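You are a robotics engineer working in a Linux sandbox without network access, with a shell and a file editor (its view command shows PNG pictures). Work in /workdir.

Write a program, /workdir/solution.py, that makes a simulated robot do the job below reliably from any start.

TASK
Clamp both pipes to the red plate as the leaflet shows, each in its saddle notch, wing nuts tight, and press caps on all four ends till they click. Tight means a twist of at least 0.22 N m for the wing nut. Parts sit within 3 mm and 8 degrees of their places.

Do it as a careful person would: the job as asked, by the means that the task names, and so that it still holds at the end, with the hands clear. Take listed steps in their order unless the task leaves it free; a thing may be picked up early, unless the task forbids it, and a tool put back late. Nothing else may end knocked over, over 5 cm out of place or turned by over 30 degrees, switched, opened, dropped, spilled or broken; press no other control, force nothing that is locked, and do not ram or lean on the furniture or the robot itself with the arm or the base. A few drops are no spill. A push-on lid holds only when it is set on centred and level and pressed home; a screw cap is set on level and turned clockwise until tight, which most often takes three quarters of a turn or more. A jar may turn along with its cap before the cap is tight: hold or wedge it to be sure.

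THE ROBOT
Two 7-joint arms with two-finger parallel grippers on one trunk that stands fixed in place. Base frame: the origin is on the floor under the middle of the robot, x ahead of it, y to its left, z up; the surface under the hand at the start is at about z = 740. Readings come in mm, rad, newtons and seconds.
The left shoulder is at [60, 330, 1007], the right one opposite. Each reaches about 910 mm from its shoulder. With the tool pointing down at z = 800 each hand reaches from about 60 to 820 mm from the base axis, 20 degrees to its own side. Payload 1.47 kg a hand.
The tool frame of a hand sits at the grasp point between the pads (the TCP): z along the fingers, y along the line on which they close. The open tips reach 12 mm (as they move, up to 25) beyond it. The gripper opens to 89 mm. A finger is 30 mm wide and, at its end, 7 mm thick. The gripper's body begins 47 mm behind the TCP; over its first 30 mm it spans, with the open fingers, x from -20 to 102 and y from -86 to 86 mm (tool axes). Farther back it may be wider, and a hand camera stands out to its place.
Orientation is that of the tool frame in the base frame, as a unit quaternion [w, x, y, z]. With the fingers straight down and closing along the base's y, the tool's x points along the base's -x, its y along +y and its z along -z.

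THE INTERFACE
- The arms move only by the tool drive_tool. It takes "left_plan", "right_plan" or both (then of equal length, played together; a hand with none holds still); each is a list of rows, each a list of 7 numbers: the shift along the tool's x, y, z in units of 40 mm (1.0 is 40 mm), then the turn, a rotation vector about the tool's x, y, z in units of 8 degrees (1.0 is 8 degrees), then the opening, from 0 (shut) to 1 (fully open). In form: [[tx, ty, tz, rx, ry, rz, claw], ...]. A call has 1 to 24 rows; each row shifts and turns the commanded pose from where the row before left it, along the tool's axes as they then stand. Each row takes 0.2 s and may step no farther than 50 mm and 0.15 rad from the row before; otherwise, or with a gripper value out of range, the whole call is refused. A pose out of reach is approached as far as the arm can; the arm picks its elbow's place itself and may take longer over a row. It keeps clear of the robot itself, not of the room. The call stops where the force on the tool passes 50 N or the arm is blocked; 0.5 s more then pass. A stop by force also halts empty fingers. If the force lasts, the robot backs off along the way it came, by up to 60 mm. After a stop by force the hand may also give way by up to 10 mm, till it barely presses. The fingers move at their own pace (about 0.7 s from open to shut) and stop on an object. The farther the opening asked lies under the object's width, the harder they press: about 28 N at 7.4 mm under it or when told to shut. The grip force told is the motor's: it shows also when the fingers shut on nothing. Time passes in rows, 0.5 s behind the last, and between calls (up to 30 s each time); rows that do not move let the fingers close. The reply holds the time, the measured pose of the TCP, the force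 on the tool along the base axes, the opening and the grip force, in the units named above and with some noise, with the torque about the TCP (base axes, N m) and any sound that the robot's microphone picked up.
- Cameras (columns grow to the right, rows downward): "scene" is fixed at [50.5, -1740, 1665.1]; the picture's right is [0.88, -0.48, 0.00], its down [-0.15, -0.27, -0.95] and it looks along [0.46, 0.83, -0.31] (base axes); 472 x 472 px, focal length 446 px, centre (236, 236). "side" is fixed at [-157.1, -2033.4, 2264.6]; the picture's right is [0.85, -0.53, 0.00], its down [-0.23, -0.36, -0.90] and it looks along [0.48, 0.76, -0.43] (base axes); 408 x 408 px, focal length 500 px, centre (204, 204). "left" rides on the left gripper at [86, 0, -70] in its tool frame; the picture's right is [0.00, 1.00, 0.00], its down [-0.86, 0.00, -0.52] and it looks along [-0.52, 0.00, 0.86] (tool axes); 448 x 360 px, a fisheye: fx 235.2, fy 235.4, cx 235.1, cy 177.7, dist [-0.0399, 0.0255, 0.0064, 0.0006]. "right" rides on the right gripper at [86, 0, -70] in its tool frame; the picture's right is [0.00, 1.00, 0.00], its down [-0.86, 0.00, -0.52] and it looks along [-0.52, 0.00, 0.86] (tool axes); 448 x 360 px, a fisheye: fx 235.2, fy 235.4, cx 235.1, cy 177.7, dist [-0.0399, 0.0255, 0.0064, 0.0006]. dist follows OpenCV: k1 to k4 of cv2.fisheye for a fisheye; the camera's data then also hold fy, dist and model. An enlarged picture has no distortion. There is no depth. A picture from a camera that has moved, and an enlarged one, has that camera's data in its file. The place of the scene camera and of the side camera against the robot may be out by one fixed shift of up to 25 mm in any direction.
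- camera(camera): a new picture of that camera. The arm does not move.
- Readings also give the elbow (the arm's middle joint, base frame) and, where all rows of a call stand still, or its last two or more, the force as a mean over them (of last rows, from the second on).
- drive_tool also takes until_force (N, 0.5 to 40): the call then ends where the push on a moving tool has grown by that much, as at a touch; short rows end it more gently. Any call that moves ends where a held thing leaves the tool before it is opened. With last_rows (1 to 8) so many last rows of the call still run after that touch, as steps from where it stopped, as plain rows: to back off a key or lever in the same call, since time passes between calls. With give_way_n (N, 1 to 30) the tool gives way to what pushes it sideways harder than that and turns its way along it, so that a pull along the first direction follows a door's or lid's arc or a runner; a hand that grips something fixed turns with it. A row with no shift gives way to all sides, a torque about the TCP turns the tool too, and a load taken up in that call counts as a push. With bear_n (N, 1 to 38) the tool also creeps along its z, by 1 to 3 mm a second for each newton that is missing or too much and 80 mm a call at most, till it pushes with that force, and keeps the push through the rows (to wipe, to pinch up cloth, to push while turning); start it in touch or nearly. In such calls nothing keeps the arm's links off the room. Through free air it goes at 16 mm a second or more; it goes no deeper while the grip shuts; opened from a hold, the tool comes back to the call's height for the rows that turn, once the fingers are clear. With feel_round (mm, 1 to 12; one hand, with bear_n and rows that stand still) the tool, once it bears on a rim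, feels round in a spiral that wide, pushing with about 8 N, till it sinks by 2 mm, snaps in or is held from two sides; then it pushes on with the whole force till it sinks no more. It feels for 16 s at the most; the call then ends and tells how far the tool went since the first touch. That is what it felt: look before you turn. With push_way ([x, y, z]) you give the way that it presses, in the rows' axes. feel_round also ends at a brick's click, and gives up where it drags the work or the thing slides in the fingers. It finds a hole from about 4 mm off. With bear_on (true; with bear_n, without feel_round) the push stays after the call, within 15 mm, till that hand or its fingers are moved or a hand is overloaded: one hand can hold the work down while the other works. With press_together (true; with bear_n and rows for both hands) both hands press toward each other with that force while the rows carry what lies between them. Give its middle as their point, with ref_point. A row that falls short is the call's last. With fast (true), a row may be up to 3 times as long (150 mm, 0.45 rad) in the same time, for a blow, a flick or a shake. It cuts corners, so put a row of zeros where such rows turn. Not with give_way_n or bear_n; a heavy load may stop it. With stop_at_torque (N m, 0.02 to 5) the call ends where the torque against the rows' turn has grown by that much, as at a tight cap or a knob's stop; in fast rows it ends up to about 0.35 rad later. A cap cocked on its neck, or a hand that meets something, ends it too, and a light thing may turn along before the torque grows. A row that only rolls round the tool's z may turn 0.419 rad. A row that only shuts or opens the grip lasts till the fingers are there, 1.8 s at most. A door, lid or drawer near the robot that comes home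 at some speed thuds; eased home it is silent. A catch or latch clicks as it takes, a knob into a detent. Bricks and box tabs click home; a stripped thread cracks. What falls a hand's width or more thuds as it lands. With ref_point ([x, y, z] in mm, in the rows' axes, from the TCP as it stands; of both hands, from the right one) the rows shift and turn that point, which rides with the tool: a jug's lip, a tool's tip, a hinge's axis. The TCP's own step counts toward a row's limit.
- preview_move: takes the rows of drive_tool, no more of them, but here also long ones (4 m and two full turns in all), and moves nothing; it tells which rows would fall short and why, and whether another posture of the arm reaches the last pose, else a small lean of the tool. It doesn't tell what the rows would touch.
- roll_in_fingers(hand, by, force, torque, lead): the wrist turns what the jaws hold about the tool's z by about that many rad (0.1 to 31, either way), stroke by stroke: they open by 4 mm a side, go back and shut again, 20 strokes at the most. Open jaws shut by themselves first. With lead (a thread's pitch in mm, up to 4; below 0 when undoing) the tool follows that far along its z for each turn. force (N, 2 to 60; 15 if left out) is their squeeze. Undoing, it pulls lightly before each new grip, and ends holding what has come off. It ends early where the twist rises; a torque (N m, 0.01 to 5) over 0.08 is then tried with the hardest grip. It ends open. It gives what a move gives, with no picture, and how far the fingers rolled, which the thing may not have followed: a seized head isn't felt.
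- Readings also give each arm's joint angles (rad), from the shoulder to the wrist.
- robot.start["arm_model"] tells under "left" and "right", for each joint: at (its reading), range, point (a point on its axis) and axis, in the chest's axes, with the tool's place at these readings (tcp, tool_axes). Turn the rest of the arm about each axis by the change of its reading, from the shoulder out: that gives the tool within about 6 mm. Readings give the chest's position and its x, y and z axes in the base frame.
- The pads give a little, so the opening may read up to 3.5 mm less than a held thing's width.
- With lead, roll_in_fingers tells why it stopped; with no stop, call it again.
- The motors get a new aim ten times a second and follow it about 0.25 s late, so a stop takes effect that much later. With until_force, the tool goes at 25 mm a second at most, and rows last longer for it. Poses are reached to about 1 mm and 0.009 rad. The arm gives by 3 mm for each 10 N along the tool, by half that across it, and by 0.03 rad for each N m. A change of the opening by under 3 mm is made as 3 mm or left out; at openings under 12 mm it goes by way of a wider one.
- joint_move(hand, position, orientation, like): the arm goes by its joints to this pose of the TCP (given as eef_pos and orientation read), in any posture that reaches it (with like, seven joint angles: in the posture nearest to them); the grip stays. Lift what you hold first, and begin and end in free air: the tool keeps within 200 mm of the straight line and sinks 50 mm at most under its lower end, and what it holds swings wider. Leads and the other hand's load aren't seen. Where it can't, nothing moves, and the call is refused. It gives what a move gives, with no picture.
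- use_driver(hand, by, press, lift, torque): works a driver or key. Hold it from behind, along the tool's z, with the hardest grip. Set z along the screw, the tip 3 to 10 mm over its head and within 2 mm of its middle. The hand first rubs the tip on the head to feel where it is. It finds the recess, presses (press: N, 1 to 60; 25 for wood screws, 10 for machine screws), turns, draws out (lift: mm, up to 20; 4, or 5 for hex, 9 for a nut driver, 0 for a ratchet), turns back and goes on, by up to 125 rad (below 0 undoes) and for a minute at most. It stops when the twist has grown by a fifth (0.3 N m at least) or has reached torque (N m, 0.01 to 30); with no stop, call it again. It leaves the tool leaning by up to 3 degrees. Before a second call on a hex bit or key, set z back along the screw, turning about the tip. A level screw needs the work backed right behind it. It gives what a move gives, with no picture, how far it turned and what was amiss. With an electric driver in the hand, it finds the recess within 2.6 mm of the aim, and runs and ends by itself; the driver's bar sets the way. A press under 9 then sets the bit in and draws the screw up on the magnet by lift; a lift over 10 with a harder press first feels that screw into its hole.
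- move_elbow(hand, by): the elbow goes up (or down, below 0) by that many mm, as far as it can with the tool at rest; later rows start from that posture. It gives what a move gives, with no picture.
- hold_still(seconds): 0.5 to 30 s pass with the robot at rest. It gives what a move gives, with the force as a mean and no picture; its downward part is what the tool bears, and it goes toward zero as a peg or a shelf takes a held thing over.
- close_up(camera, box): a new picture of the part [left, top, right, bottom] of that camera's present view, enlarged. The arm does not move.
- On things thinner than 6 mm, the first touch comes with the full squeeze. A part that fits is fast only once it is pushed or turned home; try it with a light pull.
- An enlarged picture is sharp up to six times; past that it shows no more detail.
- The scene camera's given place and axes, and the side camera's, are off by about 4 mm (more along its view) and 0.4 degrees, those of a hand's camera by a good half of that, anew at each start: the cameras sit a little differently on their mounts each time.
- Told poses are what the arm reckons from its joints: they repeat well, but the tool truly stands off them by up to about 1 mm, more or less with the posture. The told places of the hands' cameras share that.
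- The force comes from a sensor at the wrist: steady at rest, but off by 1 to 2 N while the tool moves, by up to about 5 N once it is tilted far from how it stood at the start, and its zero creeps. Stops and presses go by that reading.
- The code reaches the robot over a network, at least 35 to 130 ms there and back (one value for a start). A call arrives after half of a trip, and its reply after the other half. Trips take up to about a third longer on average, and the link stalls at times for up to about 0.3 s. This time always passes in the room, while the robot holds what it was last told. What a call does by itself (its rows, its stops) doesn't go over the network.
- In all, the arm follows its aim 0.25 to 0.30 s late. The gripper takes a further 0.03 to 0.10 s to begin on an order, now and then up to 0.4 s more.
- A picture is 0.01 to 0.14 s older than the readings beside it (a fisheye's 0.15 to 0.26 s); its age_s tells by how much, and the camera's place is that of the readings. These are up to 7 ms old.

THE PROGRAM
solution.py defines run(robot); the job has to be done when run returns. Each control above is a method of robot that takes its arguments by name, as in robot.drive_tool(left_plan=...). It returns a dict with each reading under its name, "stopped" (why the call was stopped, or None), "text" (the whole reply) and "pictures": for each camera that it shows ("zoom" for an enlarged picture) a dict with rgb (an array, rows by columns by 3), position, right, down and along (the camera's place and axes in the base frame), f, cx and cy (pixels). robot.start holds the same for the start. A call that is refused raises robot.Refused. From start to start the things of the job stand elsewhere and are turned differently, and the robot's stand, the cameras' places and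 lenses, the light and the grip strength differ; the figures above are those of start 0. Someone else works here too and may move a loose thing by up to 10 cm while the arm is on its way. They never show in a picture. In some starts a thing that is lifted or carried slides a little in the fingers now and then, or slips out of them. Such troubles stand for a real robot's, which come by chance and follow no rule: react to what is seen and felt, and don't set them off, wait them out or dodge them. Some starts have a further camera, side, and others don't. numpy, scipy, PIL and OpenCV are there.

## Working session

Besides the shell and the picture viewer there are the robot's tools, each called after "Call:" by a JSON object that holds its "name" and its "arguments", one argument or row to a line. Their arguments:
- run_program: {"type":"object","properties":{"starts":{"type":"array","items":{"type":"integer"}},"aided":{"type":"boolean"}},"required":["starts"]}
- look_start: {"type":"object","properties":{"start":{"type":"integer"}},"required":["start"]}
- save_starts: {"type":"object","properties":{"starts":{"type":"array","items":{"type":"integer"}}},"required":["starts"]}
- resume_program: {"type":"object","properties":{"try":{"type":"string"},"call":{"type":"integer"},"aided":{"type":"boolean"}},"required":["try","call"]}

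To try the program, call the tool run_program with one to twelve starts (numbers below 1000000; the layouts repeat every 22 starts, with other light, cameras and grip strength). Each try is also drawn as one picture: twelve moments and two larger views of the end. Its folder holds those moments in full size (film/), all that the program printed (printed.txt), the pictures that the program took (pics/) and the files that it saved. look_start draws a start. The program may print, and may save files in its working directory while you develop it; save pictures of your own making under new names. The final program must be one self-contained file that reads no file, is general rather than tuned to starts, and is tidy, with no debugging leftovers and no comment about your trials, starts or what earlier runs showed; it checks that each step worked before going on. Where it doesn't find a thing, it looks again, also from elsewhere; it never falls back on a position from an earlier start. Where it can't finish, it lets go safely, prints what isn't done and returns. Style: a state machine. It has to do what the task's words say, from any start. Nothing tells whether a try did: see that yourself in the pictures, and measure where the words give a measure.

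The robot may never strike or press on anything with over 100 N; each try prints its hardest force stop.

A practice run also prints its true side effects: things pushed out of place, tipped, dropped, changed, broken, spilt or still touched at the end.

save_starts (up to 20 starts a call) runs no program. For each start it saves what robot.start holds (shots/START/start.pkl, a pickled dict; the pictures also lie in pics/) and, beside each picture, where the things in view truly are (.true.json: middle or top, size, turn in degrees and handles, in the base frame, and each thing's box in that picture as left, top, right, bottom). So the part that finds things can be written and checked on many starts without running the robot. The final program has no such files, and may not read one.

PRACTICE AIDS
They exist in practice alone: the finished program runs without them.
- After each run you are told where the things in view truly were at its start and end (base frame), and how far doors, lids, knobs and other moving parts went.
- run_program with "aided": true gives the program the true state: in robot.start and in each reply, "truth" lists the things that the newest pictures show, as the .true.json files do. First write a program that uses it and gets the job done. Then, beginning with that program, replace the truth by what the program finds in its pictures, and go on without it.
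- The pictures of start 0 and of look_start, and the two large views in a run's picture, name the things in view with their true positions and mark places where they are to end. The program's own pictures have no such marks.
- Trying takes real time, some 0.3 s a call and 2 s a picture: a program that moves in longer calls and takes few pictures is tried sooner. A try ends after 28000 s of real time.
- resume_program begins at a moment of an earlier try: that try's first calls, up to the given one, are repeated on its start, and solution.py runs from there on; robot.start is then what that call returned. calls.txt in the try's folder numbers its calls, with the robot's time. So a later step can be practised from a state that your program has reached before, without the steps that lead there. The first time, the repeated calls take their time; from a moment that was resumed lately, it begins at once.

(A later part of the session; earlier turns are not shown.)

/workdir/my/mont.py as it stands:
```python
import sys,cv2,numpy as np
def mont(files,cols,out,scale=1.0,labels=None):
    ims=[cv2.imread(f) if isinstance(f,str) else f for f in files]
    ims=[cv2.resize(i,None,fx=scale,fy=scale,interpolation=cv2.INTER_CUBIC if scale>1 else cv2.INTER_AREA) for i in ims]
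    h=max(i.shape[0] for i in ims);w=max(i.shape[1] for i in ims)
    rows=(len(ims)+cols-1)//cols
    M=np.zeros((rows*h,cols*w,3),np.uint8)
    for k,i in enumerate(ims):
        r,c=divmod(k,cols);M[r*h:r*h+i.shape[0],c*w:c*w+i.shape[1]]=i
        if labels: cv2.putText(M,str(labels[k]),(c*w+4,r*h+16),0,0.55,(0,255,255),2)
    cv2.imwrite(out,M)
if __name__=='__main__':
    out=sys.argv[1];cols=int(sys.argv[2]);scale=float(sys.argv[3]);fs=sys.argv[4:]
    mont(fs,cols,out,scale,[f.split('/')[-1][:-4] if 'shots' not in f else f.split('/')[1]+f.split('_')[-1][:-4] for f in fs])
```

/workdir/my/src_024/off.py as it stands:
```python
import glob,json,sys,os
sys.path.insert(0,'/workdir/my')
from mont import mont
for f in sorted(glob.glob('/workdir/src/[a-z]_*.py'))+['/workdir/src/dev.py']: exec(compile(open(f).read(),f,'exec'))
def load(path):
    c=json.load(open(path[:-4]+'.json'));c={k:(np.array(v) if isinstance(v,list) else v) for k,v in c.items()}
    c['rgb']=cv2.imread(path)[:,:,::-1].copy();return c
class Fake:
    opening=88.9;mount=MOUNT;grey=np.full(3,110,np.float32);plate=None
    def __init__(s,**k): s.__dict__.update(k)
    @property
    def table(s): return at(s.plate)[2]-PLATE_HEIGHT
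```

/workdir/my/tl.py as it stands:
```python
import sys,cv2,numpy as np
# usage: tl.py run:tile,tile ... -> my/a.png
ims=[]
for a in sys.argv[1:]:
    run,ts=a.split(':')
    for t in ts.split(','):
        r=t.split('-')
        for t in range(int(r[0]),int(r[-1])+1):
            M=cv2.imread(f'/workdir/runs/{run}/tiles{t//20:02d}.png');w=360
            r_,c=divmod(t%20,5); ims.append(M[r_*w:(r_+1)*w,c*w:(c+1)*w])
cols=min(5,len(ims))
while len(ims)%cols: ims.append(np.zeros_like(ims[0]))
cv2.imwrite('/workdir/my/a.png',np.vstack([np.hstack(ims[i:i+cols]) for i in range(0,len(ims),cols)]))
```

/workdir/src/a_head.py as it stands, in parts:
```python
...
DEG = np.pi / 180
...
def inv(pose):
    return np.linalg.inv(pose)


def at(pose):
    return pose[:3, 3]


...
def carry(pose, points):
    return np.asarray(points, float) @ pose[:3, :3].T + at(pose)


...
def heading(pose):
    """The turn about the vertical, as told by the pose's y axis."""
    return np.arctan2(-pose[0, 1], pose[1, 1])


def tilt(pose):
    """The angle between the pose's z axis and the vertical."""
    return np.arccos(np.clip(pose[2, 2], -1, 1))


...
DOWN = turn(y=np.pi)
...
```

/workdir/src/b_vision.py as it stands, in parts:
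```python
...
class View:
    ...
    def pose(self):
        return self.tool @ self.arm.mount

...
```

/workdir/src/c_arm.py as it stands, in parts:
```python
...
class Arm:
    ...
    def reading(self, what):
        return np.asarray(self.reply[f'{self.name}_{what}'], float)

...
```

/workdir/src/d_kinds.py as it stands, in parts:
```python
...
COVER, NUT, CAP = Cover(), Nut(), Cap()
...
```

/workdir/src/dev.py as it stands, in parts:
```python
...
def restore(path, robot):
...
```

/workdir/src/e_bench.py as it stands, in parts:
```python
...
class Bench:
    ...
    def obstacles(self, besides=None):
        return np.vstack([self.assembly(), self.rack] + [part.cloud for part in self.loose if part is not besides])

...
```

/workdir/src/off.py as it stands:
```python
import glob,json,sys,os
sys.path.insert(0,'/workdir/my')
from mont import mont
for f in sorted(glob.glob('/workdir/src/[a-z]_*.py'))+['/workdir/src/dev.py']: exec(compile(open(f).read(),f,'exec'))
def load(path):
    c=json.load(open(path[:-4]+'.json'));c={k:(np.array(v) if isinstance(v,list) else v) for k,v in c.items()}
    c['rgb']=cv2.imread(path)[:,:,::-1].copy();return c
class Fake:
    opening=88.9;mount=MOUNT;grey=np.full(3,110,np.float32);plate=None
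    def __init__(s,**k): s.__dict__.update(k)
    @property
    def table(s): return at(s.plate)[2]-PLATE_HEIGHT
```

Call:
{"name": "run_program", "arguments": {
  "starts": [0,1,2,3,4,6,7,19]
}}

```text
start 0: the program ran to its end; ended at 657 s after 386 calls; force stops 0; side effects: none; picture: runs/025_start0/film.png
truly, at the start (base frame, mm): 
truly, at the end (base frame, mm): clamp half middle [561.0, -85.0, 777.0], turned 90.0 degrees; clamp half middle [561.0, 85.0, 777.0], turned 90.0 degrees; short pipe middle [554.0, 0.0, 784.0], turned -90.0 degrees; long pipe middle [574.0, 0.0, 784.0], turned -90.0 degrees; clamp half middle [561.0, -85.0, 791.0], turned 90.0 degrees; clamp half middle [560.0, 85.0, 791.0], turned 90.0 degrees; cover plate middle [561.0, 85.0, 800.0], turned 90.0 degrees; cover plate middle [561.0, -85.0, 800.0], turned 90.0 degrees; wing nut middle [463.0, 113.0, 747.0], turned -176.0 degrees; wing nut middle [431.0, -10.0, 750.0], turned 93.0 degrees; pipe cap middle [419.0, -281.0, 758.0], turned -94.0 degrees; pipe cap middle [416.0, -324.0, 758.0], turned -94.0 degrees; pipe cap middle [413.0, -368.0, 758.0], turned -94.0 degrees; pipe cap middle [411.0, -412.0, 758.0], turned -94.0 degrees; parts board middle [418.0, -299.0, 748.0], turned -94.0 degrees
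 inspect cover plate 0.95
[263 t63] take cover plate [ 423. -230.  758.] tilt 0 [('l', 68, 14, 2.2)] > slip_on [560. -84. 798.] tilt 0
    again cover plate d [-0.05  0.   -0.22] r [ 0.    0.   -0.05] 0.84 0.97
[269 t65] slip_on 
    held cover plate d [0.06 0.06 0.03] r [ 0. -0. -0.] 0.98
    enter 0.00 [ 0.  -0.1 -0.6]
    seat -3.00 [-2.9  1.7  5.5]
    check cover plate d [ 0.8  -0.13  1.77] r [ -0.    -0.   179.92] 0.86
    inspect wing nut 1.00 0.69
[282 t69] take wing nut [473. 183. 749.] tilt 92 [('l', 38, 14, 0.0)] > set_down [414. 127. 745.] tilt 27
    again wing nut d [-0.11  0.03 -0.14] r [-0.   -0.   -0.24] 1.00 1.00
[289 t71] set_down 
    left 2.77
    inspect wing nut 0.95
[301 t72] take wing nut [412. 126. 740.] tilt 0 [('l', 4, 14, 0.0)] > start_nut [560.  86. 816.] tilt 0
    again wing nut d [-0.16  0.22  0.18] r [-0.    0.    0.16] 0.91 0.78
[307 t74] start_nut 
start_nut: the left arm was stopped: stopped in row 10 (left hand): the held thing left the tool; the commanded pose is now the measured one
[308 t74] recover 
[312 t74] search 
    inspect wing nut 1.00 0.59
[318 t76] take wing nut [429.  95. 749.] tilt 92 [('l', 20, 14, 3.0)] > set_down [417. 156. 749.] tilt 92
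    again wing nut d [ 0.01 -0.13  0.13] r [-0.  -0.   0.1] 1.00 0.99
[325 t78] set_down 
    left 3.01
    inspect wing nut 1.00 0.61
[334 t80] take wing nut [417. 155. 749.] tilt 92 [('l', 38, 14, 1.4)] > set_down [414. 127. 745.] tilt 27
    again wing nut d [-0.47  0.08 -0.22] r [0.  0.  0.4] 0.71 0.99
[340 t82] set_down 
    left 2.57
    inspect wing nut 0.94
[352 t83] take wing nut [413. 126. 740.] tilt 0 [('l', 4, 14, 0.0)] > start_nut [560.  86. 816.] tilt 0
    again wing nut d [-0.09  0.17  0.3 ] r [-0.    0.    0.09] 0.91 0.76
[358 t85] start_nut 
start_nut: the left arm was stopped: stopped in row 8 (left hand): the held thing left the tool; the commanded pose is now the measured one
[359 t85] recover 
[363 t85] search 
    seek 0.62 0.60 0.57
    seek 0.76 0.67 0.67
    fits 0.90 0.90 0.91 0.90 0.91 0.90 0.90 0.51
    found wing nut [441.93 134.7  748.54] rv [-35.04  84.82  35.04]
[377 t109] take wing nut [442. 135. 749.] tilt 90 [('l', 36, 14, 7.4)] > set_down [413. 130. 746.] tilt 34
    again wing nut d [-0.07 -0.17 -0.09] r [-0.    0.    0.14] 0.99 0.93
[385 t111] set_down 
set_down: the left arm was stopped: stopped in row 3 (left hand): the held thing left the tool; the commanded pose is now the measured one
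STOP 386 recover steps left 6 skipped 0

start 1: the program ran to its end; ended at 1465 s after 893 calls; force stops 0; side effects: none; picture: runs/025_start1/film.png
truly, at the start (base frame, mm): 
truly, at the end (base frame, mm): clamp half middle [510.0, -134.0, 777.0], turned -91.0 degrees; clamp half middle [511.0, 36.0, 777.0], turned 90.0 degrees; short pipe middle [504.0, -49.0, 784.0], turned -91.0 degrees; long pipe middle [524.0, -49.0, 784.0], turned -90.0 degrees; clamp half middle [511.0, -134.0, 791.0], turned -90.0 degrees; clamp half middle [510.0, 36.0, 791.0], turned 90.0 degrees; cover plate middle [510.0, 35.0, 800.0], turned 90.0 degrees; cover plate middle [511.0, -134.0, 800.0], turned 90.0 degrees; wing nut middle [510.0, -135.0, 812.0], turned 98.0 degrees; pipe cap middle [420.0, -113.0, 783.0], turned 89.0 degrees; pipe cap middle [420.0, -154.0, 784.0], turned -90.0 degrees; pipe cap middle [534.0, -447.0, 758.0], turned -67.0 degrees; pipe cap middle [551.0, -487.0, 758.0], turned -67.0 degrees; parts board middle [506.0, -382.0, 748.0], turned -67.0 degrees; tags carton middle [390.0, 710.0, 780.0], turned 174.0 degrees
t248] take cap [325.  63. 751.] tilt 4 [('l', 21, 14, 0.0)] > start_cap [ 420. -115.  785.] tilt 0
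    again cap d [0.36 0.02 0.85] r [ 0.  -0.   0.1] 1.00 1.00
    mouth 1.00 0.17
[815 t250] take cap [325.  63. 752.] tilt 4 [('l', 21, 14, 0.0)] > start_cap [ 420. -115.  785.] tilt 0
    again cap d [-0.08  0.05  0.04] r [0.   0.   0.04] 1.00 1.00
    mouth -1.00 0.22
[821 t252] start_cap 
    held cap d [0.34 0.03 0.35] r [ 0. -0. -0.] 0.99
    hexagon d [0.09 1.   0.04] r [-0. -0. -0.] 0.65
    shove [0. 0. 0.] [0. 0. 0.] 
    shove [1.9 0.3 0.7] [-3.9  1.8  1.5] 
    shove [7.2 0.2 0.8] [-1.2  0.9  1. ] 
    shove [8.1 0.2 0.9] [-5.3  2.4  1.9] 
    shove [9.7 0.3 1.1] [-8.5  2.7  2.3] 
    shove [11.2  0.3  1.1] [-10.9   1.7   2.7] 
    shove [11.3  0.3  1.1] [-12.3   1.4   1.4] 
    shove [11.4  0.3  1.1] [-14.4   1.8   2.3] 
    started d [-1.77  0.06 -0.46] r [-0. -0.  0.]
[837 t254] press_cap 
    shove [0. 0. 0.] [0. 0. 0.] 
    shove [ 3.5  0.1 -0.2] [-0.2  0.2  0.3] 
    shove [ 5.4 -1.   0.1] [-4.8  1.8  1.6] 
    shove [ 5.7 -1.   0.3] [-9.5  1.7  1.6] 
    shove [ 5.8 -1.   0.3] [-13.4   2.5   2.8] 
    shove [ 6.1 -1.1  0.2] [-19.1   3.7   4.9] 
    shove [ 6.8 -1.1  0.6] [-22.8   4.    4.7] snap
    check cap d [-0.8   1.2   1.73] r [-0.   -0.   -0.76] 0.86
    inspect cap 0.81
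[856 t256] take cap [ 517. -407.  760.] tilt 0 [('r', 21, 14, 0.5)] > start_cap [ 422. -154.  782.] tilt 0
    again cap d [-0.15  0.28 -1.18] r [ 0.   -0.    0.07] 1.00 0.85
    mouth 1.00 0.47
[862 t258] start_cap 
    held cap d [-0.    0.09  0.  ] r [-0.  0.  0.] 0.76
    hexagon d [-1.8  -0.34  0.04] r [-0. -0. -0.] 0.99
    shove [0. 0. 0.] [0. 0. 0.] 
    shove [ 3.  -0.1  0.2] [-2.9 -0.4  1.8] 
    shove [7.8 0.5 0.9] [-0.2  0.2  0. ] 
    shove [11.6  0.2  1. ] [-0.8  0.8  0.7] 
    shove [13.   0.2  1.1] [-4.8 -0.3  2.6] 
    shove [14.2  0.3  1.1] [-10.5  -0.7   5.8] 
    shove [14.5  0.3  1.1] [-13.9   0.4   5.8] 
    shove [14.6  0.2  1.2] [-15.5   0.2   5.1] 
    started d [ 1.39 -0.31  0.79] r [ 0. -0. -0.]
[877 t260] press_cap 
    shove [0. 0. 0.] [0. 0. 0.] 
    shove [4.5 0.  0.4] [ 0.1 -0.2  0.6] 
    shove [ 7.2 -0.2 -0.1] [-2.6  0.   1.2] 
    shove [ 7.5 -0.2  0. ] [-9.8 -0.2  3.7] 
    shove [ 7.8 -0.4  0. ] [-17.1  -0.1   7.4] 
    shove [ 8.1 -0.5  0.2] [-22.8   0.2   6.4] 
    shove [ 8.8 -0.4  0.3] [-26.7   1.    6.1] snap
    check cap d [-1.03 -0.04  1.71] r [ 0.    0.   -0.28] 0.86
[889 t261] finish 
STOP 893 end steps left 0 skipped 2

start 2: the program ran to its end; ended at 214 s after 122 calls; force stops 0; side effects: none; picture: runs/025_start2/film.png
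truly, at the start (base frame, mm): 
truly, at the end (base frame, mm): 
[0 t0] set_up 
[41 t14] survey 
    counts [1, 1, 2, 2, 2, 4, 2]
    inspect wing nut 1.00 0.62
[64 t16] take wing nut [384. -98. 750.] tilt 92 [('l', 38, 14, 0.0)] > set_down [402. -90. 745.] tilt 27
    again wing nut d [-0.16  0.01 -0.57] r [-0.   -0.    0.19] 0.71 0.99
[70 t18] set_down 
    left 2.59
    inspect wing nut 1.00 0.62
[82 t20] take wing nut [436.  41. 750.] tilt 92 [('l', 20, 14, 3.0)] > set_down [444. 251. 750.] tilt 92
    again wing nut d [-0.03 -0.05 -0.14] r [-0.   -0.    0.08] 0.95 0.99
[88 t22] set_down 
    left 3.72
    inspect cover plate 0.92
[99 t23] take cover plate [ 426. -232.  757.] tilt 0 [('r', 30, 14, 7.1)] > set_down [367. 262. 741.] tilt 0
    again cover plate d [0.04 0.09 0.07] r [ 0.   -0.   -0.06] 0.97 0.97
take: the fingers closed to 18 mm and do not hold the cover plate
[104 t25] recover 
[108 t25] search 
    inspect cover plate 0.43
[114 t26] take cover plate [ 435. -212.  756.] tilt 0 [('r', 30, 14, 5.0)] > set_down [367. 262. 741.] tilt 0
    again cover plate d [ -2.94   1.69 -11.28] r [-0.   -0.   -0.79] 0.46 0.67
take: the fingers met something on their way to the cover plate
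[118 t28] recover 
[122 t28] search 
search: matmul: Input operand 1 does not have enough dimensions (has 0, gufunc core with signature (n?,k),(k,m?)->(n?,m?) requires 1)
EXC ValueError ['advance:1654', 'search:2031', 'place:1666']
STOP 122 recover steps left 15 skipped 0

start 3: the program ran to its end; ended at 672 s after 404 calls; force stops 0; side effects: none; picture: runs/025_start3/film.png
truly, at the start (base frame, mm): 
truly, at the end (base frame, mm): clamp half middle [511.0, -85.0, 777.0], turned 90.0 degrees; clamp half middle [509.0, 85.0, 777.0], turned -90.0 degrees; short pipe middle [504.0, 0.0, 784.0], turned -90.0 degrees; long pipe middle [524.0, 0.0, 784.0], turned -90.0 degrees; clamp half middle [511.0, -85.0, 792.0], turned 90.0 degrees; clamp half middle [511.0, 85.0, 791.0], turned 90.0 degrees; cover plate middle [510.0, 85.0, 800.0], turned -90.0 degrees; cover plate middle [510.0, -85.0, 801.0], turned 91.0 degrees; wing nut middle [510.0, 85.0, 812.0], turned -148.0 degrees; wing nut middle [314.0, 32.0, 747.0], turned -83.0 degrees; pipe cap middle [409.0, -324.0, 758.0], turned -73.0 degrees; pipe cap middle [422.0, -366.0, 758.0], turned -73.0 degrees; pipe cap middle [435.0, -408.0, 758.0], turned -73.0 degrees; pipe cap middle [448.0, -450.0, 758.0], turned -73.0 degrees; parts board middle [414.0, -341.0, 748.0], turned -73.0 degrees
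addle [388. 271. 741.] tilt 0 [('l', 67, 14, 0.0)] > slip_on [509. -84. 784.] tilt 0
    again upper saddle d [-0.27 -0.04 -0.14] r [-0.    0.   -0.03] 1.00 1.00
[222 t51] slip_on 
    held upper saddle d [-0.28  0.04 -0.3 ] r [ 0. -0. -0.] 1.00
    enter 0.00 [ 0.3 -0.1 -0.5]
    seat -3.00 [-1.7  1.3  5.2]
    check upper saddle d [ 0.83 -0.34  0.2 ] r [  -0.      0.   -179.89] 0.85
    inspect cover plate 0.94
[239 t54] take cover plate [ 379. -230.  756.] tilt 0 [('r', 68, 14, 0.0)] > slip_on [509.  86. 796.] tilt 0
    again cover plate d [-0.07  0.03 -0.14] r [-0.   -0.    0.16] 0.98 0.90
[245 t56] slip_on 
    held cover plate d [-0.16 -0.01 -0.19] r [-0. -0.  0.] 0.94
    enter 0.00 [ 0.7 -0.3 -0.8]
    seat -3.00 [-1.9 -2.7  6.4]
    check cover plate d [0.31 0.05 1.7 ] r [ 0.    0.   -0.02] 0.89
    inspect cover plate 0.96
[259 t59] take cover plate [ 393. -275.  756.] tilt 0 [('r', 68, 14, 0.0)] > slip_on [509. -84. 796.] tilt 0
    again cover plate d [-0.06 -0.16 -0.4 ] r [ 0.    0.   -0.03] 0.99 0.97
[265 t61] slip_on 
    held cover plate d [ 0.01  0.03 -0.02] r [ 0. -0. -0.] 0.92
    enter 0.00 [ 0.7 -0.3 -0.8]
    seat 1.40 [ 0.8 -0.3  0.5]
    check cover plate d [0.45 0.12 1.8 ] r [  -0.      0.   -179.49] 0.84
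    inspect wing nut 0.88
[280 t64] take wing nut [386. -15. 740.] tilt 0 [('l', 4, 14, 0.0)] > start_nut [509.  86. 816.] tilt 0
    again wing nut d [ 0.01 -0.08  0.64] r [ 0.   -0.    0.03] 0.98 0.76
[286 t66] start_nut 
    held wing nut d [-0.13 -0.04 -0.11] r [0. 0. 0.] 1.00
    nut touch 6.99
    press ['stopped in row 2 (left hand): it sank and bears again, or is held from two sides; the commanded pose is now the measured one']
    stroke 1 7.40 0.96 d [ 0.11 -0.42  0.29] r [0.   0.   0.01]
    stroke 2 6.52 0.95 d [ 0.16 -0.7  -0.88] r [ 0.    0.   -0.09]
    stroke 11 0.75 0.98 d [ 0.21 -0.4  -0.74] r [ 0.    0.   -0.06]
[361 t78] tighten 
    0.29 4.00
    0.38 4.30
    0.44 4.30
    0.37 4.30
    0.42 4.30
    0.61 4.30
    check wing nut d [ 0.39 -0.59  0.57] r [ -0.    -0.   122.38] 0.70
inspect: the wing nut is not where it was
[375 t79] recover 
[380 t79] search 
    inspect wing nut 0.91 0.56
choose: no grip on the wing nut was found
[387 t81] recover 
[391 t81] search 
    seek 0.65 0.63 0.63
    seek 0.69 0.67 0.66
    fits 0.89 0.89 0.89 0.89 0.89 0.88 0.45 0.89
    found wing nut [323.39  33.89 748.63] rv [  5.26 -88.91   5.22]
choose: no grip on the wing nut was found
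STOP 404 recover steps left 5 skipped 0

start 4: the program ran to its end; ended at 968 s after 586 calls; force stops 0; side effects: cp cap0 is still touched; picture: runs/025_start4/film.png
truly, at the start (base frame, mm): 
truly, at the end (base frame, mm): clamp half middle [610.0, -135.0, 777.0], turned 90.0 degrees; clamp half middle [611.0, 35.0, 777.0], turned -90.0 degrees; short pipe middle [604.0, -50.0, 784.0], turned -90.0 degrees; long pipe middle [624.0, -50.0, 784.0], turned -90.0 degrees; clamp half middle [610.0, -135.0, 791.0], turned -90.0 degrees; clamp half middle [611.0, 35.0, 791.0], turned 90.0 degrees; cover plate middle [610.0, 35.0, 800.0], turned -90.0 degrees; cover plate middle [611.0, -135.0, 800.0], turned -90.0 degrees; wing nut middle [610.0, -135.0, 812.0], turned 92.0 degrees; wing nut middle [610.0, 35.0, 812.0], turned -140.0 degrees; pipe cap middle [502.0, 56.0, 782.0], turned 90.0 degrees; pipe cap middle [503.0, -364.0, 758.0], turned -94.0 degrees; pipe cap middle [501.0, -408.0, 758.0], turned -94.0 degrees; pipe cap middle [498.0, -452.0, 758.0], turned -94.0 degrees; tags carton middle [490.0, 710.0, 780.0], turned 174.0 degrees; parts board middle [505.0, -338.0, 748.0], turned -94.0 degrees
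0.05 -0.94] r [-0.   -0.   -0.02] 1.00 0.91
    mouth 1.00 0.31
[507 t106] take cap [ 507. -321.  760.] tilt 0 [('r', 21, 14, 0.5)] > start_cap [520.  55. 783.] tilt 0
    again cap d [-0.01  0.06  0.12] r [-0.   -0.    0.01] 1.00 0.97
    mouth -1.00 0.32
[513 t108] start_cap 
    held cap d [0.16 0.01 0.18] r [ 0.  0. -0.] 0.95
    hexagon d [ 0.38 -0.3   0.03] r [ 0. -0.  0.] 0.68
    shove [0. 0. 0.] [0. 0. 0.] 
    shove [ 0.3  0.6 -0.8] [-6.1 -1.5  2.5] 
    shove [ 0.5  0.7 -0.9] [-10.6  -2.8   3.2] 
    shove [ 0.7  0.9 -1. ] [-13.7  -3.5   2.8] 
    shove [ 0.8  0.9 -1. ] [-15.2  -2.2   1.5] 
    started d [-14.35   1.97  -1.32] r [ 0.  0. -0.]
start_cap: the cap does not go onto the pipe
[525 t110] recover 
[525 t110] set_down 
    left 3.83
    inspect cap 0.90
[535 t111] take cap [466. -20. 753.] tilt 0 [('r', 21, 14, 0.0)] > start_cap [520.  55. 783.] tilt 0
    again cap d [-0.01  0.05 -1.42] r [-0.   -0.   -0.01] 1.00 0.97
    mouth 1.00 0.29
[538 t113] take cap [466. -20. 752.] tilt 0 [('r', 21, 14, 0.0)] > start_cap [520.  55. 783.] tilt 0
    again cap d [-0.06 -0.1  -0.24] r [-0.   -0.    0.02] 1.00 0.96
    mouth -1.00 0.27
[544 t115] start_cap 
    held cap d [0.47 0.   0.52] r [ 0.  0. -0.] 0.97
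    hexagon d [ 0.46 -0.34  0.03] r [ 0. -0. -0.] 0.70
    shove [0. 0. 0.] [0. 0. 0.] 
    shove [-0.2  0.6 -0.9] [-6.1 -2.8  2.9] 
    shove [ 0.1  0.6 -0.9] [-11.4  -2.9   2.4] 
    shove [ 0.2  0.6 -0.9] [-12.2  -2.4   2.5] 
    shove [ 0.9  0.6 -1. ] [-15.1  -3.2   3.3] 
    started d [-14.25   1.9   -1.06] r [-0. -0. -0.]
start_cap: the cap does not go onto the pipe
[556 t117] recover 
[556 t117] set_down 
    left 4.19
    inspect cap 0.86
[566 t118] take cap [466. -20. 753.] tilt 0 [('r', 21, 14, 0.0)] > start_cap [520.  55. 783.] tilt 0
    again cap d [-0.04 -0.04 -1.96] r [-0.   -0.   -0.01] 1.00 0.83
    mouth 1.00 0.32
[569 t120] take cap [466. -20. 751.] tilt 0 [('r', 21, 14, 0.0)] > start_cap [520.  55. 783.] tilt 0
    again cap d [-0.04  0.05  0.02] r [-0. -0. -0.] 1.00 0.87
    mouth -1.00 0.27
[575 t122] start_cap 
    held cap d [0.11 0.01 0.13] r [ 0.  0. -0.] 0.93
    hexagon d [ 0.98 -0.32  0.05] r [ 0. -0. -0.] 0.69
    shove [0. 0. 0.] [0. 0. 0.] 
    shove [0.2 0.2 0. ] [-6.2 -1.6  1.6] 
    shove [ 0.4  0.7 -0.5] [-12.5  -3.8   3.6] 
    shove [ 0.5  0.7 -0.5] [-14.1  -2.7   2.6] 
    started d [-15.     1.48  -1.49] r [ 0. -0. -0.]
start_cap: the cap does not go onto the pipe
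STOP 586 recover steps left 4 skipped 0

start 6: the program ran to its end; ended at 1104 s after 711 calls; force stops 0; side effects: cp cap1 is still touched; picture: runs/025_start6/film.png
truly, at the start (base frame, mm): 
truly, at the end (base frame, mm): clamp half middle [561.0, -64.0, 777.0], turned 90.0 degrees; clamp half middle [561.0, -234.0, 777.0], turned -90.0 degrees; short pipe middle [554.0, -149.0, 784.0], turned -90.0 degrees; long pipe middle [574.0, -149.0, 784.0], turned -90.0 degrees; clamp half middle [561.0, -234.0, 791.0], turned -90.0 degrees; clamp half middle [561.0, -64.0, 791.0], turned -90.0 degrees; cover plate middle [561.0, -64.0, 800.0], turned 90.0 degrees; cover plate middle [561.0, -235.0, 800.0], turned 90.0 degrees; wing nut middle [560.0, -235.0, 812.0], turned 84.0 degrees; wing nut middle [560.0, -65.0, 812.0], turned -87.0 degrees; pipe cap middle [471.0, -44.0, 784.0], turned -90.0 degrees; pipe cap middle [453.0, -84.0, 782.0], turned 90.0 degrees; pipe cap middle [441.0, -517.0, 758.0], turned -85.0 degrees; pipe cap middle [445.0, -560.0, 758.0], turned -85.0 degrees; parts board middle [435.0, -447.0, 748.0], turned -85.0 degrees
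0.    0.15 -1.05] r [ 0.   -0.   -0.01] 1.00 0.86
    mouth 1.00 0.24
[627 t129] take cap [ 438. -472.  759.] tilt 0 [('r', 21, 14, 0.4)] > start_cap [471. -84. 783.] tilt 0
    again cap d [-0.04 -0.06 -0.59] r [ 0.   -0.    0.01] 1.00 0.82
    mouth -1.00 0.26
[633 t131] start_cap 
    held cap d [0.02 0.05 0.02] r [ 0. -0. -0.] 0.99
    hexagon d [1.4  0.42 0.05] r [ 0. -0.  0.] 0.69
    shove [0. 0. 0.] [0. 0. 0.] 
    shove [ 0.2  0.2 -0.3] [-6.1 -0.7  1. ] 
    shove [ 0.3  0.5 -1.2] [-12.1  -1.1   3.4] 
    shove [ 0.5  0.6 -1.7] [-14.1  -0.2   1.5] 
    started d [-15.09  -0.25  -2.79] r [ 0.  0. -0.]
start_cap: the cap does not go onto the pipe
[645 t133] recover 
[645 t133] set_down 
    left 3.43
    inspect cap 0.96
[657 t134] take cap [416.  -1. 755.] tilt 0 [('l', 21, 14, 0.0)] > start_cap [471. -84. 784.] tilt 0
    again cap d [-0.07 -0.   -2.11] r [-0.   -0.    0.02] 1.00 0.89
    mouth 1.00 0.31
[660 t136] take cap [416.  -1. 753.] tilt 0 [('l', 21, 14, 0.0)] > start_cap [471. -84. 784.] tilt 0
    again cap d [-0.06 -0.07 -0.06] r [-0.   -0.    0.02] 1.00 0.92
    mouth -1.00 0.26
[666 t138] start_cap 
    held cap d [ 0.31 -0.08  0.35] r [-0.  0.  0.] 0.99
    hexagon d [0.93 0.55 0.  ] r [0. 0. 0.] 0.63
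    shove [0. 0. 0.] [0. 0. 0.] 
    shove [ 0.1 -0.3 -0.2] [-6.3  2.   1.7] 
    shove [ 0.2 -0.7 -0.2] [-9.5  2.   1. ] 
    shove [ 0.4 -1.1 -0.5] [-13.8   1.8   1.8] 
    shove [ 0.4 -1.2 -0.5] [-15.1   1.6   1. ] 
    started d [-14.83  -2.77  -2.1 ] r [0. 0. 0.]
start_cap: the cap does not go onto the pipe
[679 t140] recover 
[679 t140] set_down 
    left 3.90
    inspect cap 1.00
[689 t141] take cap [416.  -2. 754.] tilt 0 [('l', 21, 14, 0.0)] > start_cap [471. -84. 784.] tilt 0
    again cap d [-0.05 -0.02 -1.78] r [-0.   -0.    0.04] 1.00 0.99
    mouth 1.00 0.30
[692 t143] take cap [416.  -2. 753.] tilt 0 [('l', 21, 14, 0.0)] > start_cap [471. -84. 784.] tilt 0
    again cap d [-0.07 -0.06 -0.17] r [-0.   -0.   -0.01] 1.00 1.00
    mouth -1.00 0.25
[698 t145] start_cap 
    held cap d [ 0.5  -0.05  0.55] r [ 0.  0. -0.] 0.99
    hexagon d [ 0.89  0.23 -0.  ] r [0. 0. 0.] 0.63
    shove [0. 0. 0.] [0. 0. 0.] 
    shove [ 0.1 -0.8 -0.1] [-5.1  1.6  0.4] 
    shove [ 0.2 -1.  -0.3] [-9.9  0.7  1.3] 
    shove [ 0.4 -1.7 -0.7] [-13.3   2.1   2.1] 
    shove [ 0.5 -2.  -0.9] [-15.3   1.5   1.4] 
    started d [-14.49  -3.11  -2.89] r [ 0.  0. -0.]
start_cap: the cap does not go onto the pipe
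STOP 711 recover steps left 3 skipped 0

start 7: the program ran to its end; ended at 210 s after 119 calls; force stops 0; side effects: none; picture: runs/025_start7/film.png
truly, at the start (base frame, mm): 
truly, at the end (base frame, mm): 
[0 t0] set_up 
[42 t14] survey 
    counts [1, 1, 2, 2, 2, 4, 2]
    inspect wing nut 0.89 0.76
[64 t16] take wing nut [463. -40. 749.] tilt 92 [('l', 38, 14, 0.0)] > set_down [413. -21. 744.] tilt 27
    again wing nut d [-0.09 -0.03 -0.31] r [-0.    0.   -0.02] 0.98 0.92
[70 t18] set_down 
    left 3.50
    inspect cover plate 0.85
[81 t19] take cover plate [ 480. -151.  756.] tilt 0 [('r', 30, 14, 7.3)] > set_down [ 552. -432.  741.] tilt 0
    again cover plate d [ 0.08 -0.02 -0.41] r [0.   0.   0.01] 0.98 0.98
[87 t21] set_down 
    left 3.76
    inspect cover plate 0.88
[96 t22] take cover plate [ 475. -198.  756.] tilt 0 [('r', 30, 14, 5.0)] > set_down [ 437. -471.  741.] tilt 0
    again cover plate d [ 0.   -0.15 -0.35] r [-0.   -0.   -0.03] 0.98 0.97
take: the fingers closed to 18 mm and do not hold the cover plate
[101 t24] recover 
[105 t24] search 
    inspect cover plate 0.54
[111 t25] take cover plate [ 480. -183.  752.] tilt 0 [('r', 30, 14, 6.2)] > set_down [ 437. -471.  741.] tilt 0
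    again cover plate d [-4.19 -1.01 -9.68] r [-0.    0.   -0.05] 0.68 0.70
take: the fingers met something on their way to the cover plate
[115 t27] recover 
[119 t27] search 
search: matmul: Input operand 1 does not have enough dimensions (has 0, gufunc core with signature (n?,k),(k,m?)->(n?,m?) requires 1)
EXC ValueError ['advance:1654', 'search:2031', 'place:1666']
STOP 119 recover steps left 15 skipped 0

start 19: the program ran to its end; ended at 190 s after 101 calls; force stops 0; side effects: none; picture: runs/025_start19/film.png
truly, at the start (base frame, mm): 
truly, at the end (base frame, mm): 
[0 t0] set_up 
[41 t14] survey 
    counts [1, 1, 2, 2, 2, 4, 2]
    inspect wing nut 0.83 0.69
[64 t16] take wing nut [449. -62. 750.] tilt 92 [('l', 16, 14, 18.5)] > set_down [394.  -8. 750.] tilt 92
    again wing nut d [-0.13 -0.09 -0.55] r [ 0.   -0.    0.19] 0.88 0.85
[71 t18] set_down 
    left 5.01
    inspect wing nut 0.26
inspect: the wing nut does not look like one from close by
[80 t19] recover 
[84 t19] search 
    inspect wing nut 0.91 0.59
[93 t21] take wing nut [361. -65. 749.] tilt 92 [('l', 38, 14, 1.9)] > set_down [461. 230. 745.] tilt 27
    again wing nut d [-0.01 -0.   -0.11] r [ 0.  0. -0.] 0.00 0.91
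take: the wing nut no longer lies as it was seen
[96 t23] recover 
[101 t23] search 
search: matmul: Input operand 1 does not have enough dimensions (has 0, gufunc core with signature (n?,k),(k,m?)->(n?,m?) requires 1)
EXC ValueError ['advance:1654', 'search:2031', 'place:1666']
STOP 101 recover steps left 15 skipped 0
```

```bash
cd /workdir; for s in 0 1 3; do echo == $s; grep -v "shove\|^    0\.\|stroke\|enter\|seat \|check \|again\|inspect " runs/025_start$s/printed.txt | cut -c1-150 | sed 's/; the commanded.*//' | awk 'NR>2' | grep -v "slip_on $\|lay_pipe $" | head -75 | tail -n +$( [ $s = 1 ] && echo 28 || echo 1 ) | head -$( [ $s = 1 ] && echo 45 || echo 26 ); done
```

```text
== 0
    counts [1, 1, 2, 2, 2, 4, 2]
[64 t16] take wing nut [498.  72. 749.] tilt 92 [('l', 20, 14, 7.5)] > set_down [475. 179. 749.] tilt 92
[71 t18] set_down 
    left 2.61
[81 t20] take wing nut [425.  44. 750.] tilt 92 [('l', 38, 14, 0.0)] > set_down [433.  -9. 745.] tilt 27
[87 t22] set_down 
    left 2.57
[98 t23] take upper saddle [440. 126. 741.] tilt 0 [('l', 67, 14, 0.0)] > set_down [417. 148. 741.] tilt 0
[104 t25] set_down 
    left 3.54
[113 t26] take lower saddle [450. 391. 741.] tilt 0 [('l', 67, 14, 0.0)] > slip_on [560.  86. 770.] tilt 0
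    held lower saddle d [ 0.17 -0.1   0.19] r [ 0.  0. -0.] 0.95
[133 t31] take lower saddle [451. 486. 741.] tilt 0 [('l', 67, 14, 0.0)] > slip_on [560. -84. 770.] tilt 0
    held lower saddle d [1.   0.01 0.99] r [ 0.  0. -0.] 0.57
    held lower saddle d [-0.22  0.02  2.69] r [ 0.09  1.78 -0.13] 1.00
[155 t37] take inner pipe [ 599. -272.  751.] tilt 1 [('r', 16, 14, 0.6)] > lay_pipe [489.   1. 784.] tilt 0
    held inner pipe d [-0.07  0.16 -0.09] r [-0. -0.  0.] 0.78
[175 t42] take outer pipe [567. 275. 752.] tilt 1 [('l', 16, 14, 1.0), ('r', 16, 7, 13.8)] > lay_pipe [490.   1. 784.] tilt 0
    held outer pipe d [-0.27  0.56 -0.42] r [-0. -0. -0.] 0.57
    held outer pipe d [-0.04 -0.03 -0.18] r [-0.45 -0.33 -0.22] 0.79
    short [ 3.7 -1.   0.6] 0.58 [-0.2  0.   0.3] [-0.2  -0.46 -0.09  2.38 -0.04  1.23 -0.27]
[205 t48] take upper saddle [419. 148. 741.] tilt 0 [('l', 67, 14, 0.0)] > slip_on [560.  86. 784.] tilt 0
    held upper saddle d [-0.04 -0.04 -0.02] r [ 0.  0. -0.] 1.00
[224 t53] take upper saddle [427. 283. 741.] tilt 0 [('l', 67, 14, 0.0)] > slip_on [560. -84. 784.] tilt 0
    held upper saddle d [-0.06  0.02 -0.07] r [ 0. -0. -0.] 1.00
[244 t58] take cover plate [ 426. -182.  757.] tilt 0 [('l', 68, 14, 1.0)] > slip_on [560.  86. 798.] tilt 0
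== 1
    held cover plate d [ 0.16 -0.03  0.13] r [-0. -0.  0.] 0.91
[277 t62] take cover plate [ 480. -320.  757.] tilt 0 [('r', 68, 14, 0.0)] > slip_on [ 511. -134.  796.] tilt 0
    held cover plate d [0.1  0.01 0.08] r [-0. -0.  0.] 0.91
[298 t67] take wing nut [400. -40. 740.] tilt 0 [('l', 4, 14, 0.0)] > start_nut [509.  35. 817.] tilt 0
[304 t69] start_nut 
    held wing nut d [0.14 0.02 0.11] r [-0. -0. -0.] 1.00
    nut touch 1.91
[379 t81] tighten 
[392 t84] take wing nut [ 334. -122.  750.] tilt 92 [('l', 38, 14, 0.0)] > set_down [401. -40. 745.] tilt 27
[398 t86] set_down 
    left 2.17
[409 t87] take wing nut [402. -40. 738.] tilt 0 [('r', 4, 14, 0.0)] > start_nut [ 511. -134.  814.] tilt 0
[415 t89] start_nut 
    held wing nut d [-0.19 -0.15 -0.16] r [0. 0. 0.] 1.00
    nut touch 4.00
    short [0.88 5.02 0.23] 0.73 [ 0.4 -0.6 -0.1] [ 0.11  0.25  0.32  2.12 -0.11  0.78 -0.89]
    short [1.58 4.06 0.14] 0.51 [ 0.6 -0.5 -0.9] [ 0.12  0.26  0.31  2.12 -0.11  0.77 -0.9 ]
[493 t101] tighten 
[507 t103] take cap [ 500. -366.  760.] tilt 0 [('r', 21, 14, 0.5)] > start_cap [422.  56. 782.] tilt 0
    mouth 1.00 0.42
[513 t105] start_cap 
    held cap d [0.56 0.03 0.5 ] r [-0.  0.  0.] 0.75
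    hexagon d [-1.77 -0.09  0.03] r [ 0. -0.  0.] 1.00
    started d [-3.96 -0.5  -2.59] r [-0.  0. -0.]
[528 t107] press_cap 
press_cap: the cap does not click
[552 t107] recover 
[556 t107] search 
    seek 0.01 0.01 0.01
    fits 0.16
    seek 0.75 0.74 0.73
    seek 0.75 0.75 0.75
    fits 0.94 0.94 0.94 0.47 0.46 0.94 0.95 0.46
    found cap [325.21  62.98 751.58] rv [   6.4     0.16 -177.06]
[575 t134] take cap [325.  63. 752.] tilt 4 [('l', 21, 14, 2.0)] > start_cap [420.  55. 785.] tilt 0
    mouth 1.00 0.18
[579 t136] take cap [325.  63. 752.] tilt 4 [('l', 21, 14, 0.0)] > start_cap [420.  55. 785.] tilt 0
    mouth 1.00 0.17
[583 t138] take cap [325.  63. 752.] tilt 4 [('l', 21, 14, 2.1)] > start_cap [420.  55. 785.] tilt 0
    mouth 1.00 0.21
[587 t140] take cap [325.  63. 751.] tilt 4 [('l', 21, 14, 0.0)] > start_cap [420.  55. 785.] tilt 0
    mouth 1.00 0.17
[591 t142] take cap [326.  63. 752.] tilt 4 [('l', 21, 14, 2.1)] > start_cap [420.  55. 785.] tilt 0
    mouth 1.00 0.33
[595 t144] take cap [325.  63. 751.] tilt 4 [('l', 21, 14, 0.0)] > start_cap [420.  55. 785.] tilt 0
== 3
    counts [1, 1, 2, 2, 2, 4, 2]
[66 t16] take wing nut [366. -91. 750.] tilt 92 [('l', 38, 14, 0.0)] > set_down [401.  -9. 745.] tilt 27
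[72 t18] set_down 
set_down: the left arm was stopped: stopped in row 4 (left hand): the held thing left the tool
[73 t18] recover 
[77 t18] search 
[83 t20] take wing nut [376. -81. 748.] tilt 92 [('r', 38, 14, 0.0)] > set_down [385. -13. 745.] tilt 27
[89 t22] set_down 
    left 2.83
[102 t23] take lower saddle [393.  93. 741.] tilt 0 [('l', 67, 14, 0.0)] > slip_on [509.  86. 770.] tilt 0
    held lower saddle d [-0.02 -0.03  0.02] r [-0.  0.  0.] 0.99
[123 t28] take lower saddle [417. 485. 741.] tilt 0 [('l', 67, 14, 0.0)] > slip_on [509. -84. 770.] tilt 0
    held lower saddle d [0.36 0.07 0.38] r [ 0.  0. -0.] 1.00
[147 t33] take inner pipe [ 627. -241.  750.] tilt 1 [('r', 16, 14, 1.2)] > lay_pipe [438.   1. 782.] tilt 0
    held inner pipe d [ 0.48 -0.09  0.66] r [ 0. -0. -0.] 0.79
[168 t38] take outer pipe [512. 267. 752.] tilt 1 [('l', 16, 14, 0.0), ('r', 16, 14, 8.6)] > lay_pipe [439.   1. 784.] tilt 0
    short [ 2.86 -0.49  3.04] 0.54 [ 0.4 -0.1 -0.1] [ 0.62  0.87  0.28  1.31 -0.47  0.83  0.87]
    held outer pipe d [0. 0. 0.] r [-0.  0.  0.] 0.00
    held outer pipe d [ 0.1   0.03 -0.14] r [-0.11  0.05  0.01] 0.00
[197 t44] take upper saddle [383. 216. 741.] tilt 0 [('l', 67, 14, 0.0)] > slip_on [509.  86. 784.] tilt 0
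    held upper saddle d [ 0.01 -0.04  0.03] r [-0.  0.  0.] 1.00
[216 t49] take upper saddle [388. 271. 741.] tilt 0 [('l', 67, 14, 0.0)] > slip_on [509. -84. 784.] tilt 0
    held upper saddle d [-0.28  0.04 -0.3 ] r [ 0. -0. -0.] 1.00
[239 t54] take cover plate [ 379. -230.  756.] tilt 0 [('r', 68, 14, 0.0)] > slip_on [509.  86. 796.] tilt 0
    held cover plate d [-0.16 -0.01 -0.19] r [-0. -0.  0.] 0.94
[259 t59] take cover plate [ 393. -275.  756.] tilt 0 [('r', 68, 14, 0.0)] > slip_on [509. -84. 796.] tilt 0
```

```bash
cd /workdir; python3 my/tl.py 025_start4:104-108 025_start2:22-26 025_start19:17-22 025_start7:22-24 025_start6:128
```

```text
(no output)
```

View /workdir/my/a.png

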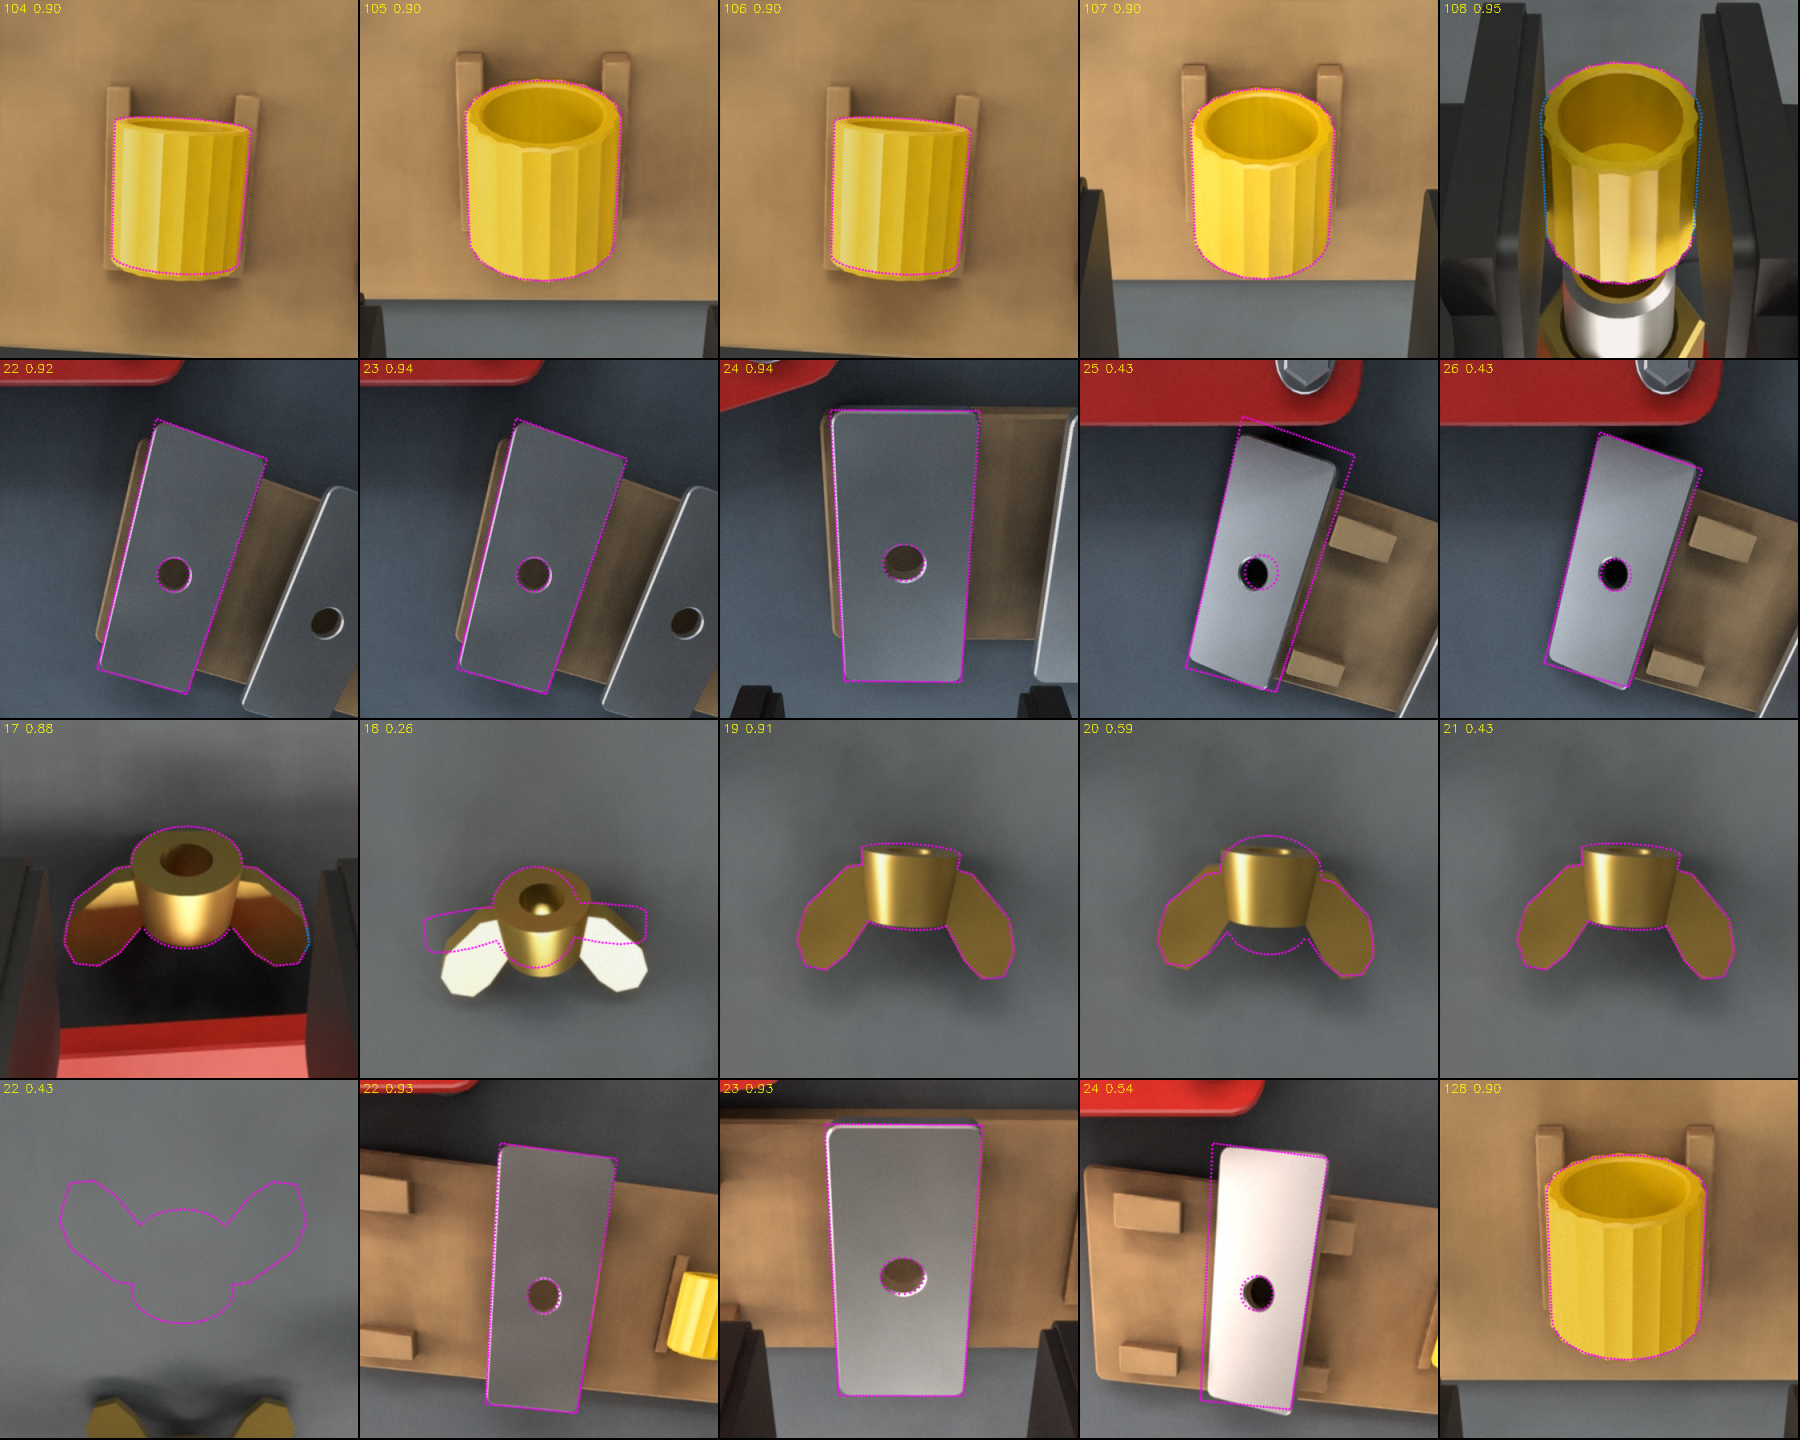

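```bash
cd /workdir; sed -n '305,310p;357,360p;384,387p' runs/025_start0/calls.txt | cut -c1-260; cd src; cat > t7.py <<'EOF'
exec(open('off.py').read())
for run,n in (('025_start0',308),('025_start0',359),('025_start0',386),('025_start3',73)):
    job,state=restore(f'/workdir/runs/{run}/job{n:04d}.pkl',None)
    a=job.arm
    print(run,n,state,'part',at(job.part.pose),'now',at(a.aim@job.held),'yaw',heading(job.part.pose@inv(job.held))/DEG,heading(a.aim)/DEG,'lean',tilt(a.aim@DOWN)/DEG,'w',job.width,a.opening,a.reading('grasp_force'),a.reading('contact_force'))
    print('   nearest',cKDTree(job.bench.obstacles()).query(carry(a.aim@job.held,NUT.cloud))[0].min())
EOF
python3 t7.py
```

```text
305 517.3 s drive_tool
306 518.6 s drive_tool
307 520.2 s drive_tool
308 522.5 s drive_tool
309 523.5 s drive_tool
310 525.1 s drive_tool
357 600.0 s drive_tool
358 601.6 s drive_tool
359 603.6 s drive_tool
360 604.7 s drive_tool
384 654.0 s drive_tool
385 655.6 s drive_tool
386 656.6 s drive_tool
025_start0 308 recover part [411.7  126.54 740.16] now [459.66 113.57 803.82] yaw 105.65693918836907 160.8867758839165 lean 0.3438162813658848 w 3.8 0.0 22.6 [-0.2 -0.1 -0.5]
   nearest 12.709768649266708
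025_start0 359 recover part [412.75 126.51 740.25] now [447.67 115.48 802.72] yaw 105.8900791815021 147.3696443916045 lean 0.11455939144006917 w 3.8 0.0 22.9 [-0.2 -0.4  0. ]
   nearest 18.116763254188474
025_start0 386 recover part [441.86 134.53 748.45] now [442.2  134.12 809.15] yaw -111.01811289029936 -110.77642791426975 lean 0.1620606373355693 w 36.4 24.8 0.1 [-0.1  0.  -0.4]
   nearest 25.60572305256944
025_start3 73 recover part [365.84 -90.81 748.93] now [371.05 -79.81 781.22] yaw -149.3547665467122 -153.33426915458142 lean 8.151052507971457 w 38.9 26.8 0.1 [ 0.2 -0.2  0. ]
   nearest 73.56120221610428
```

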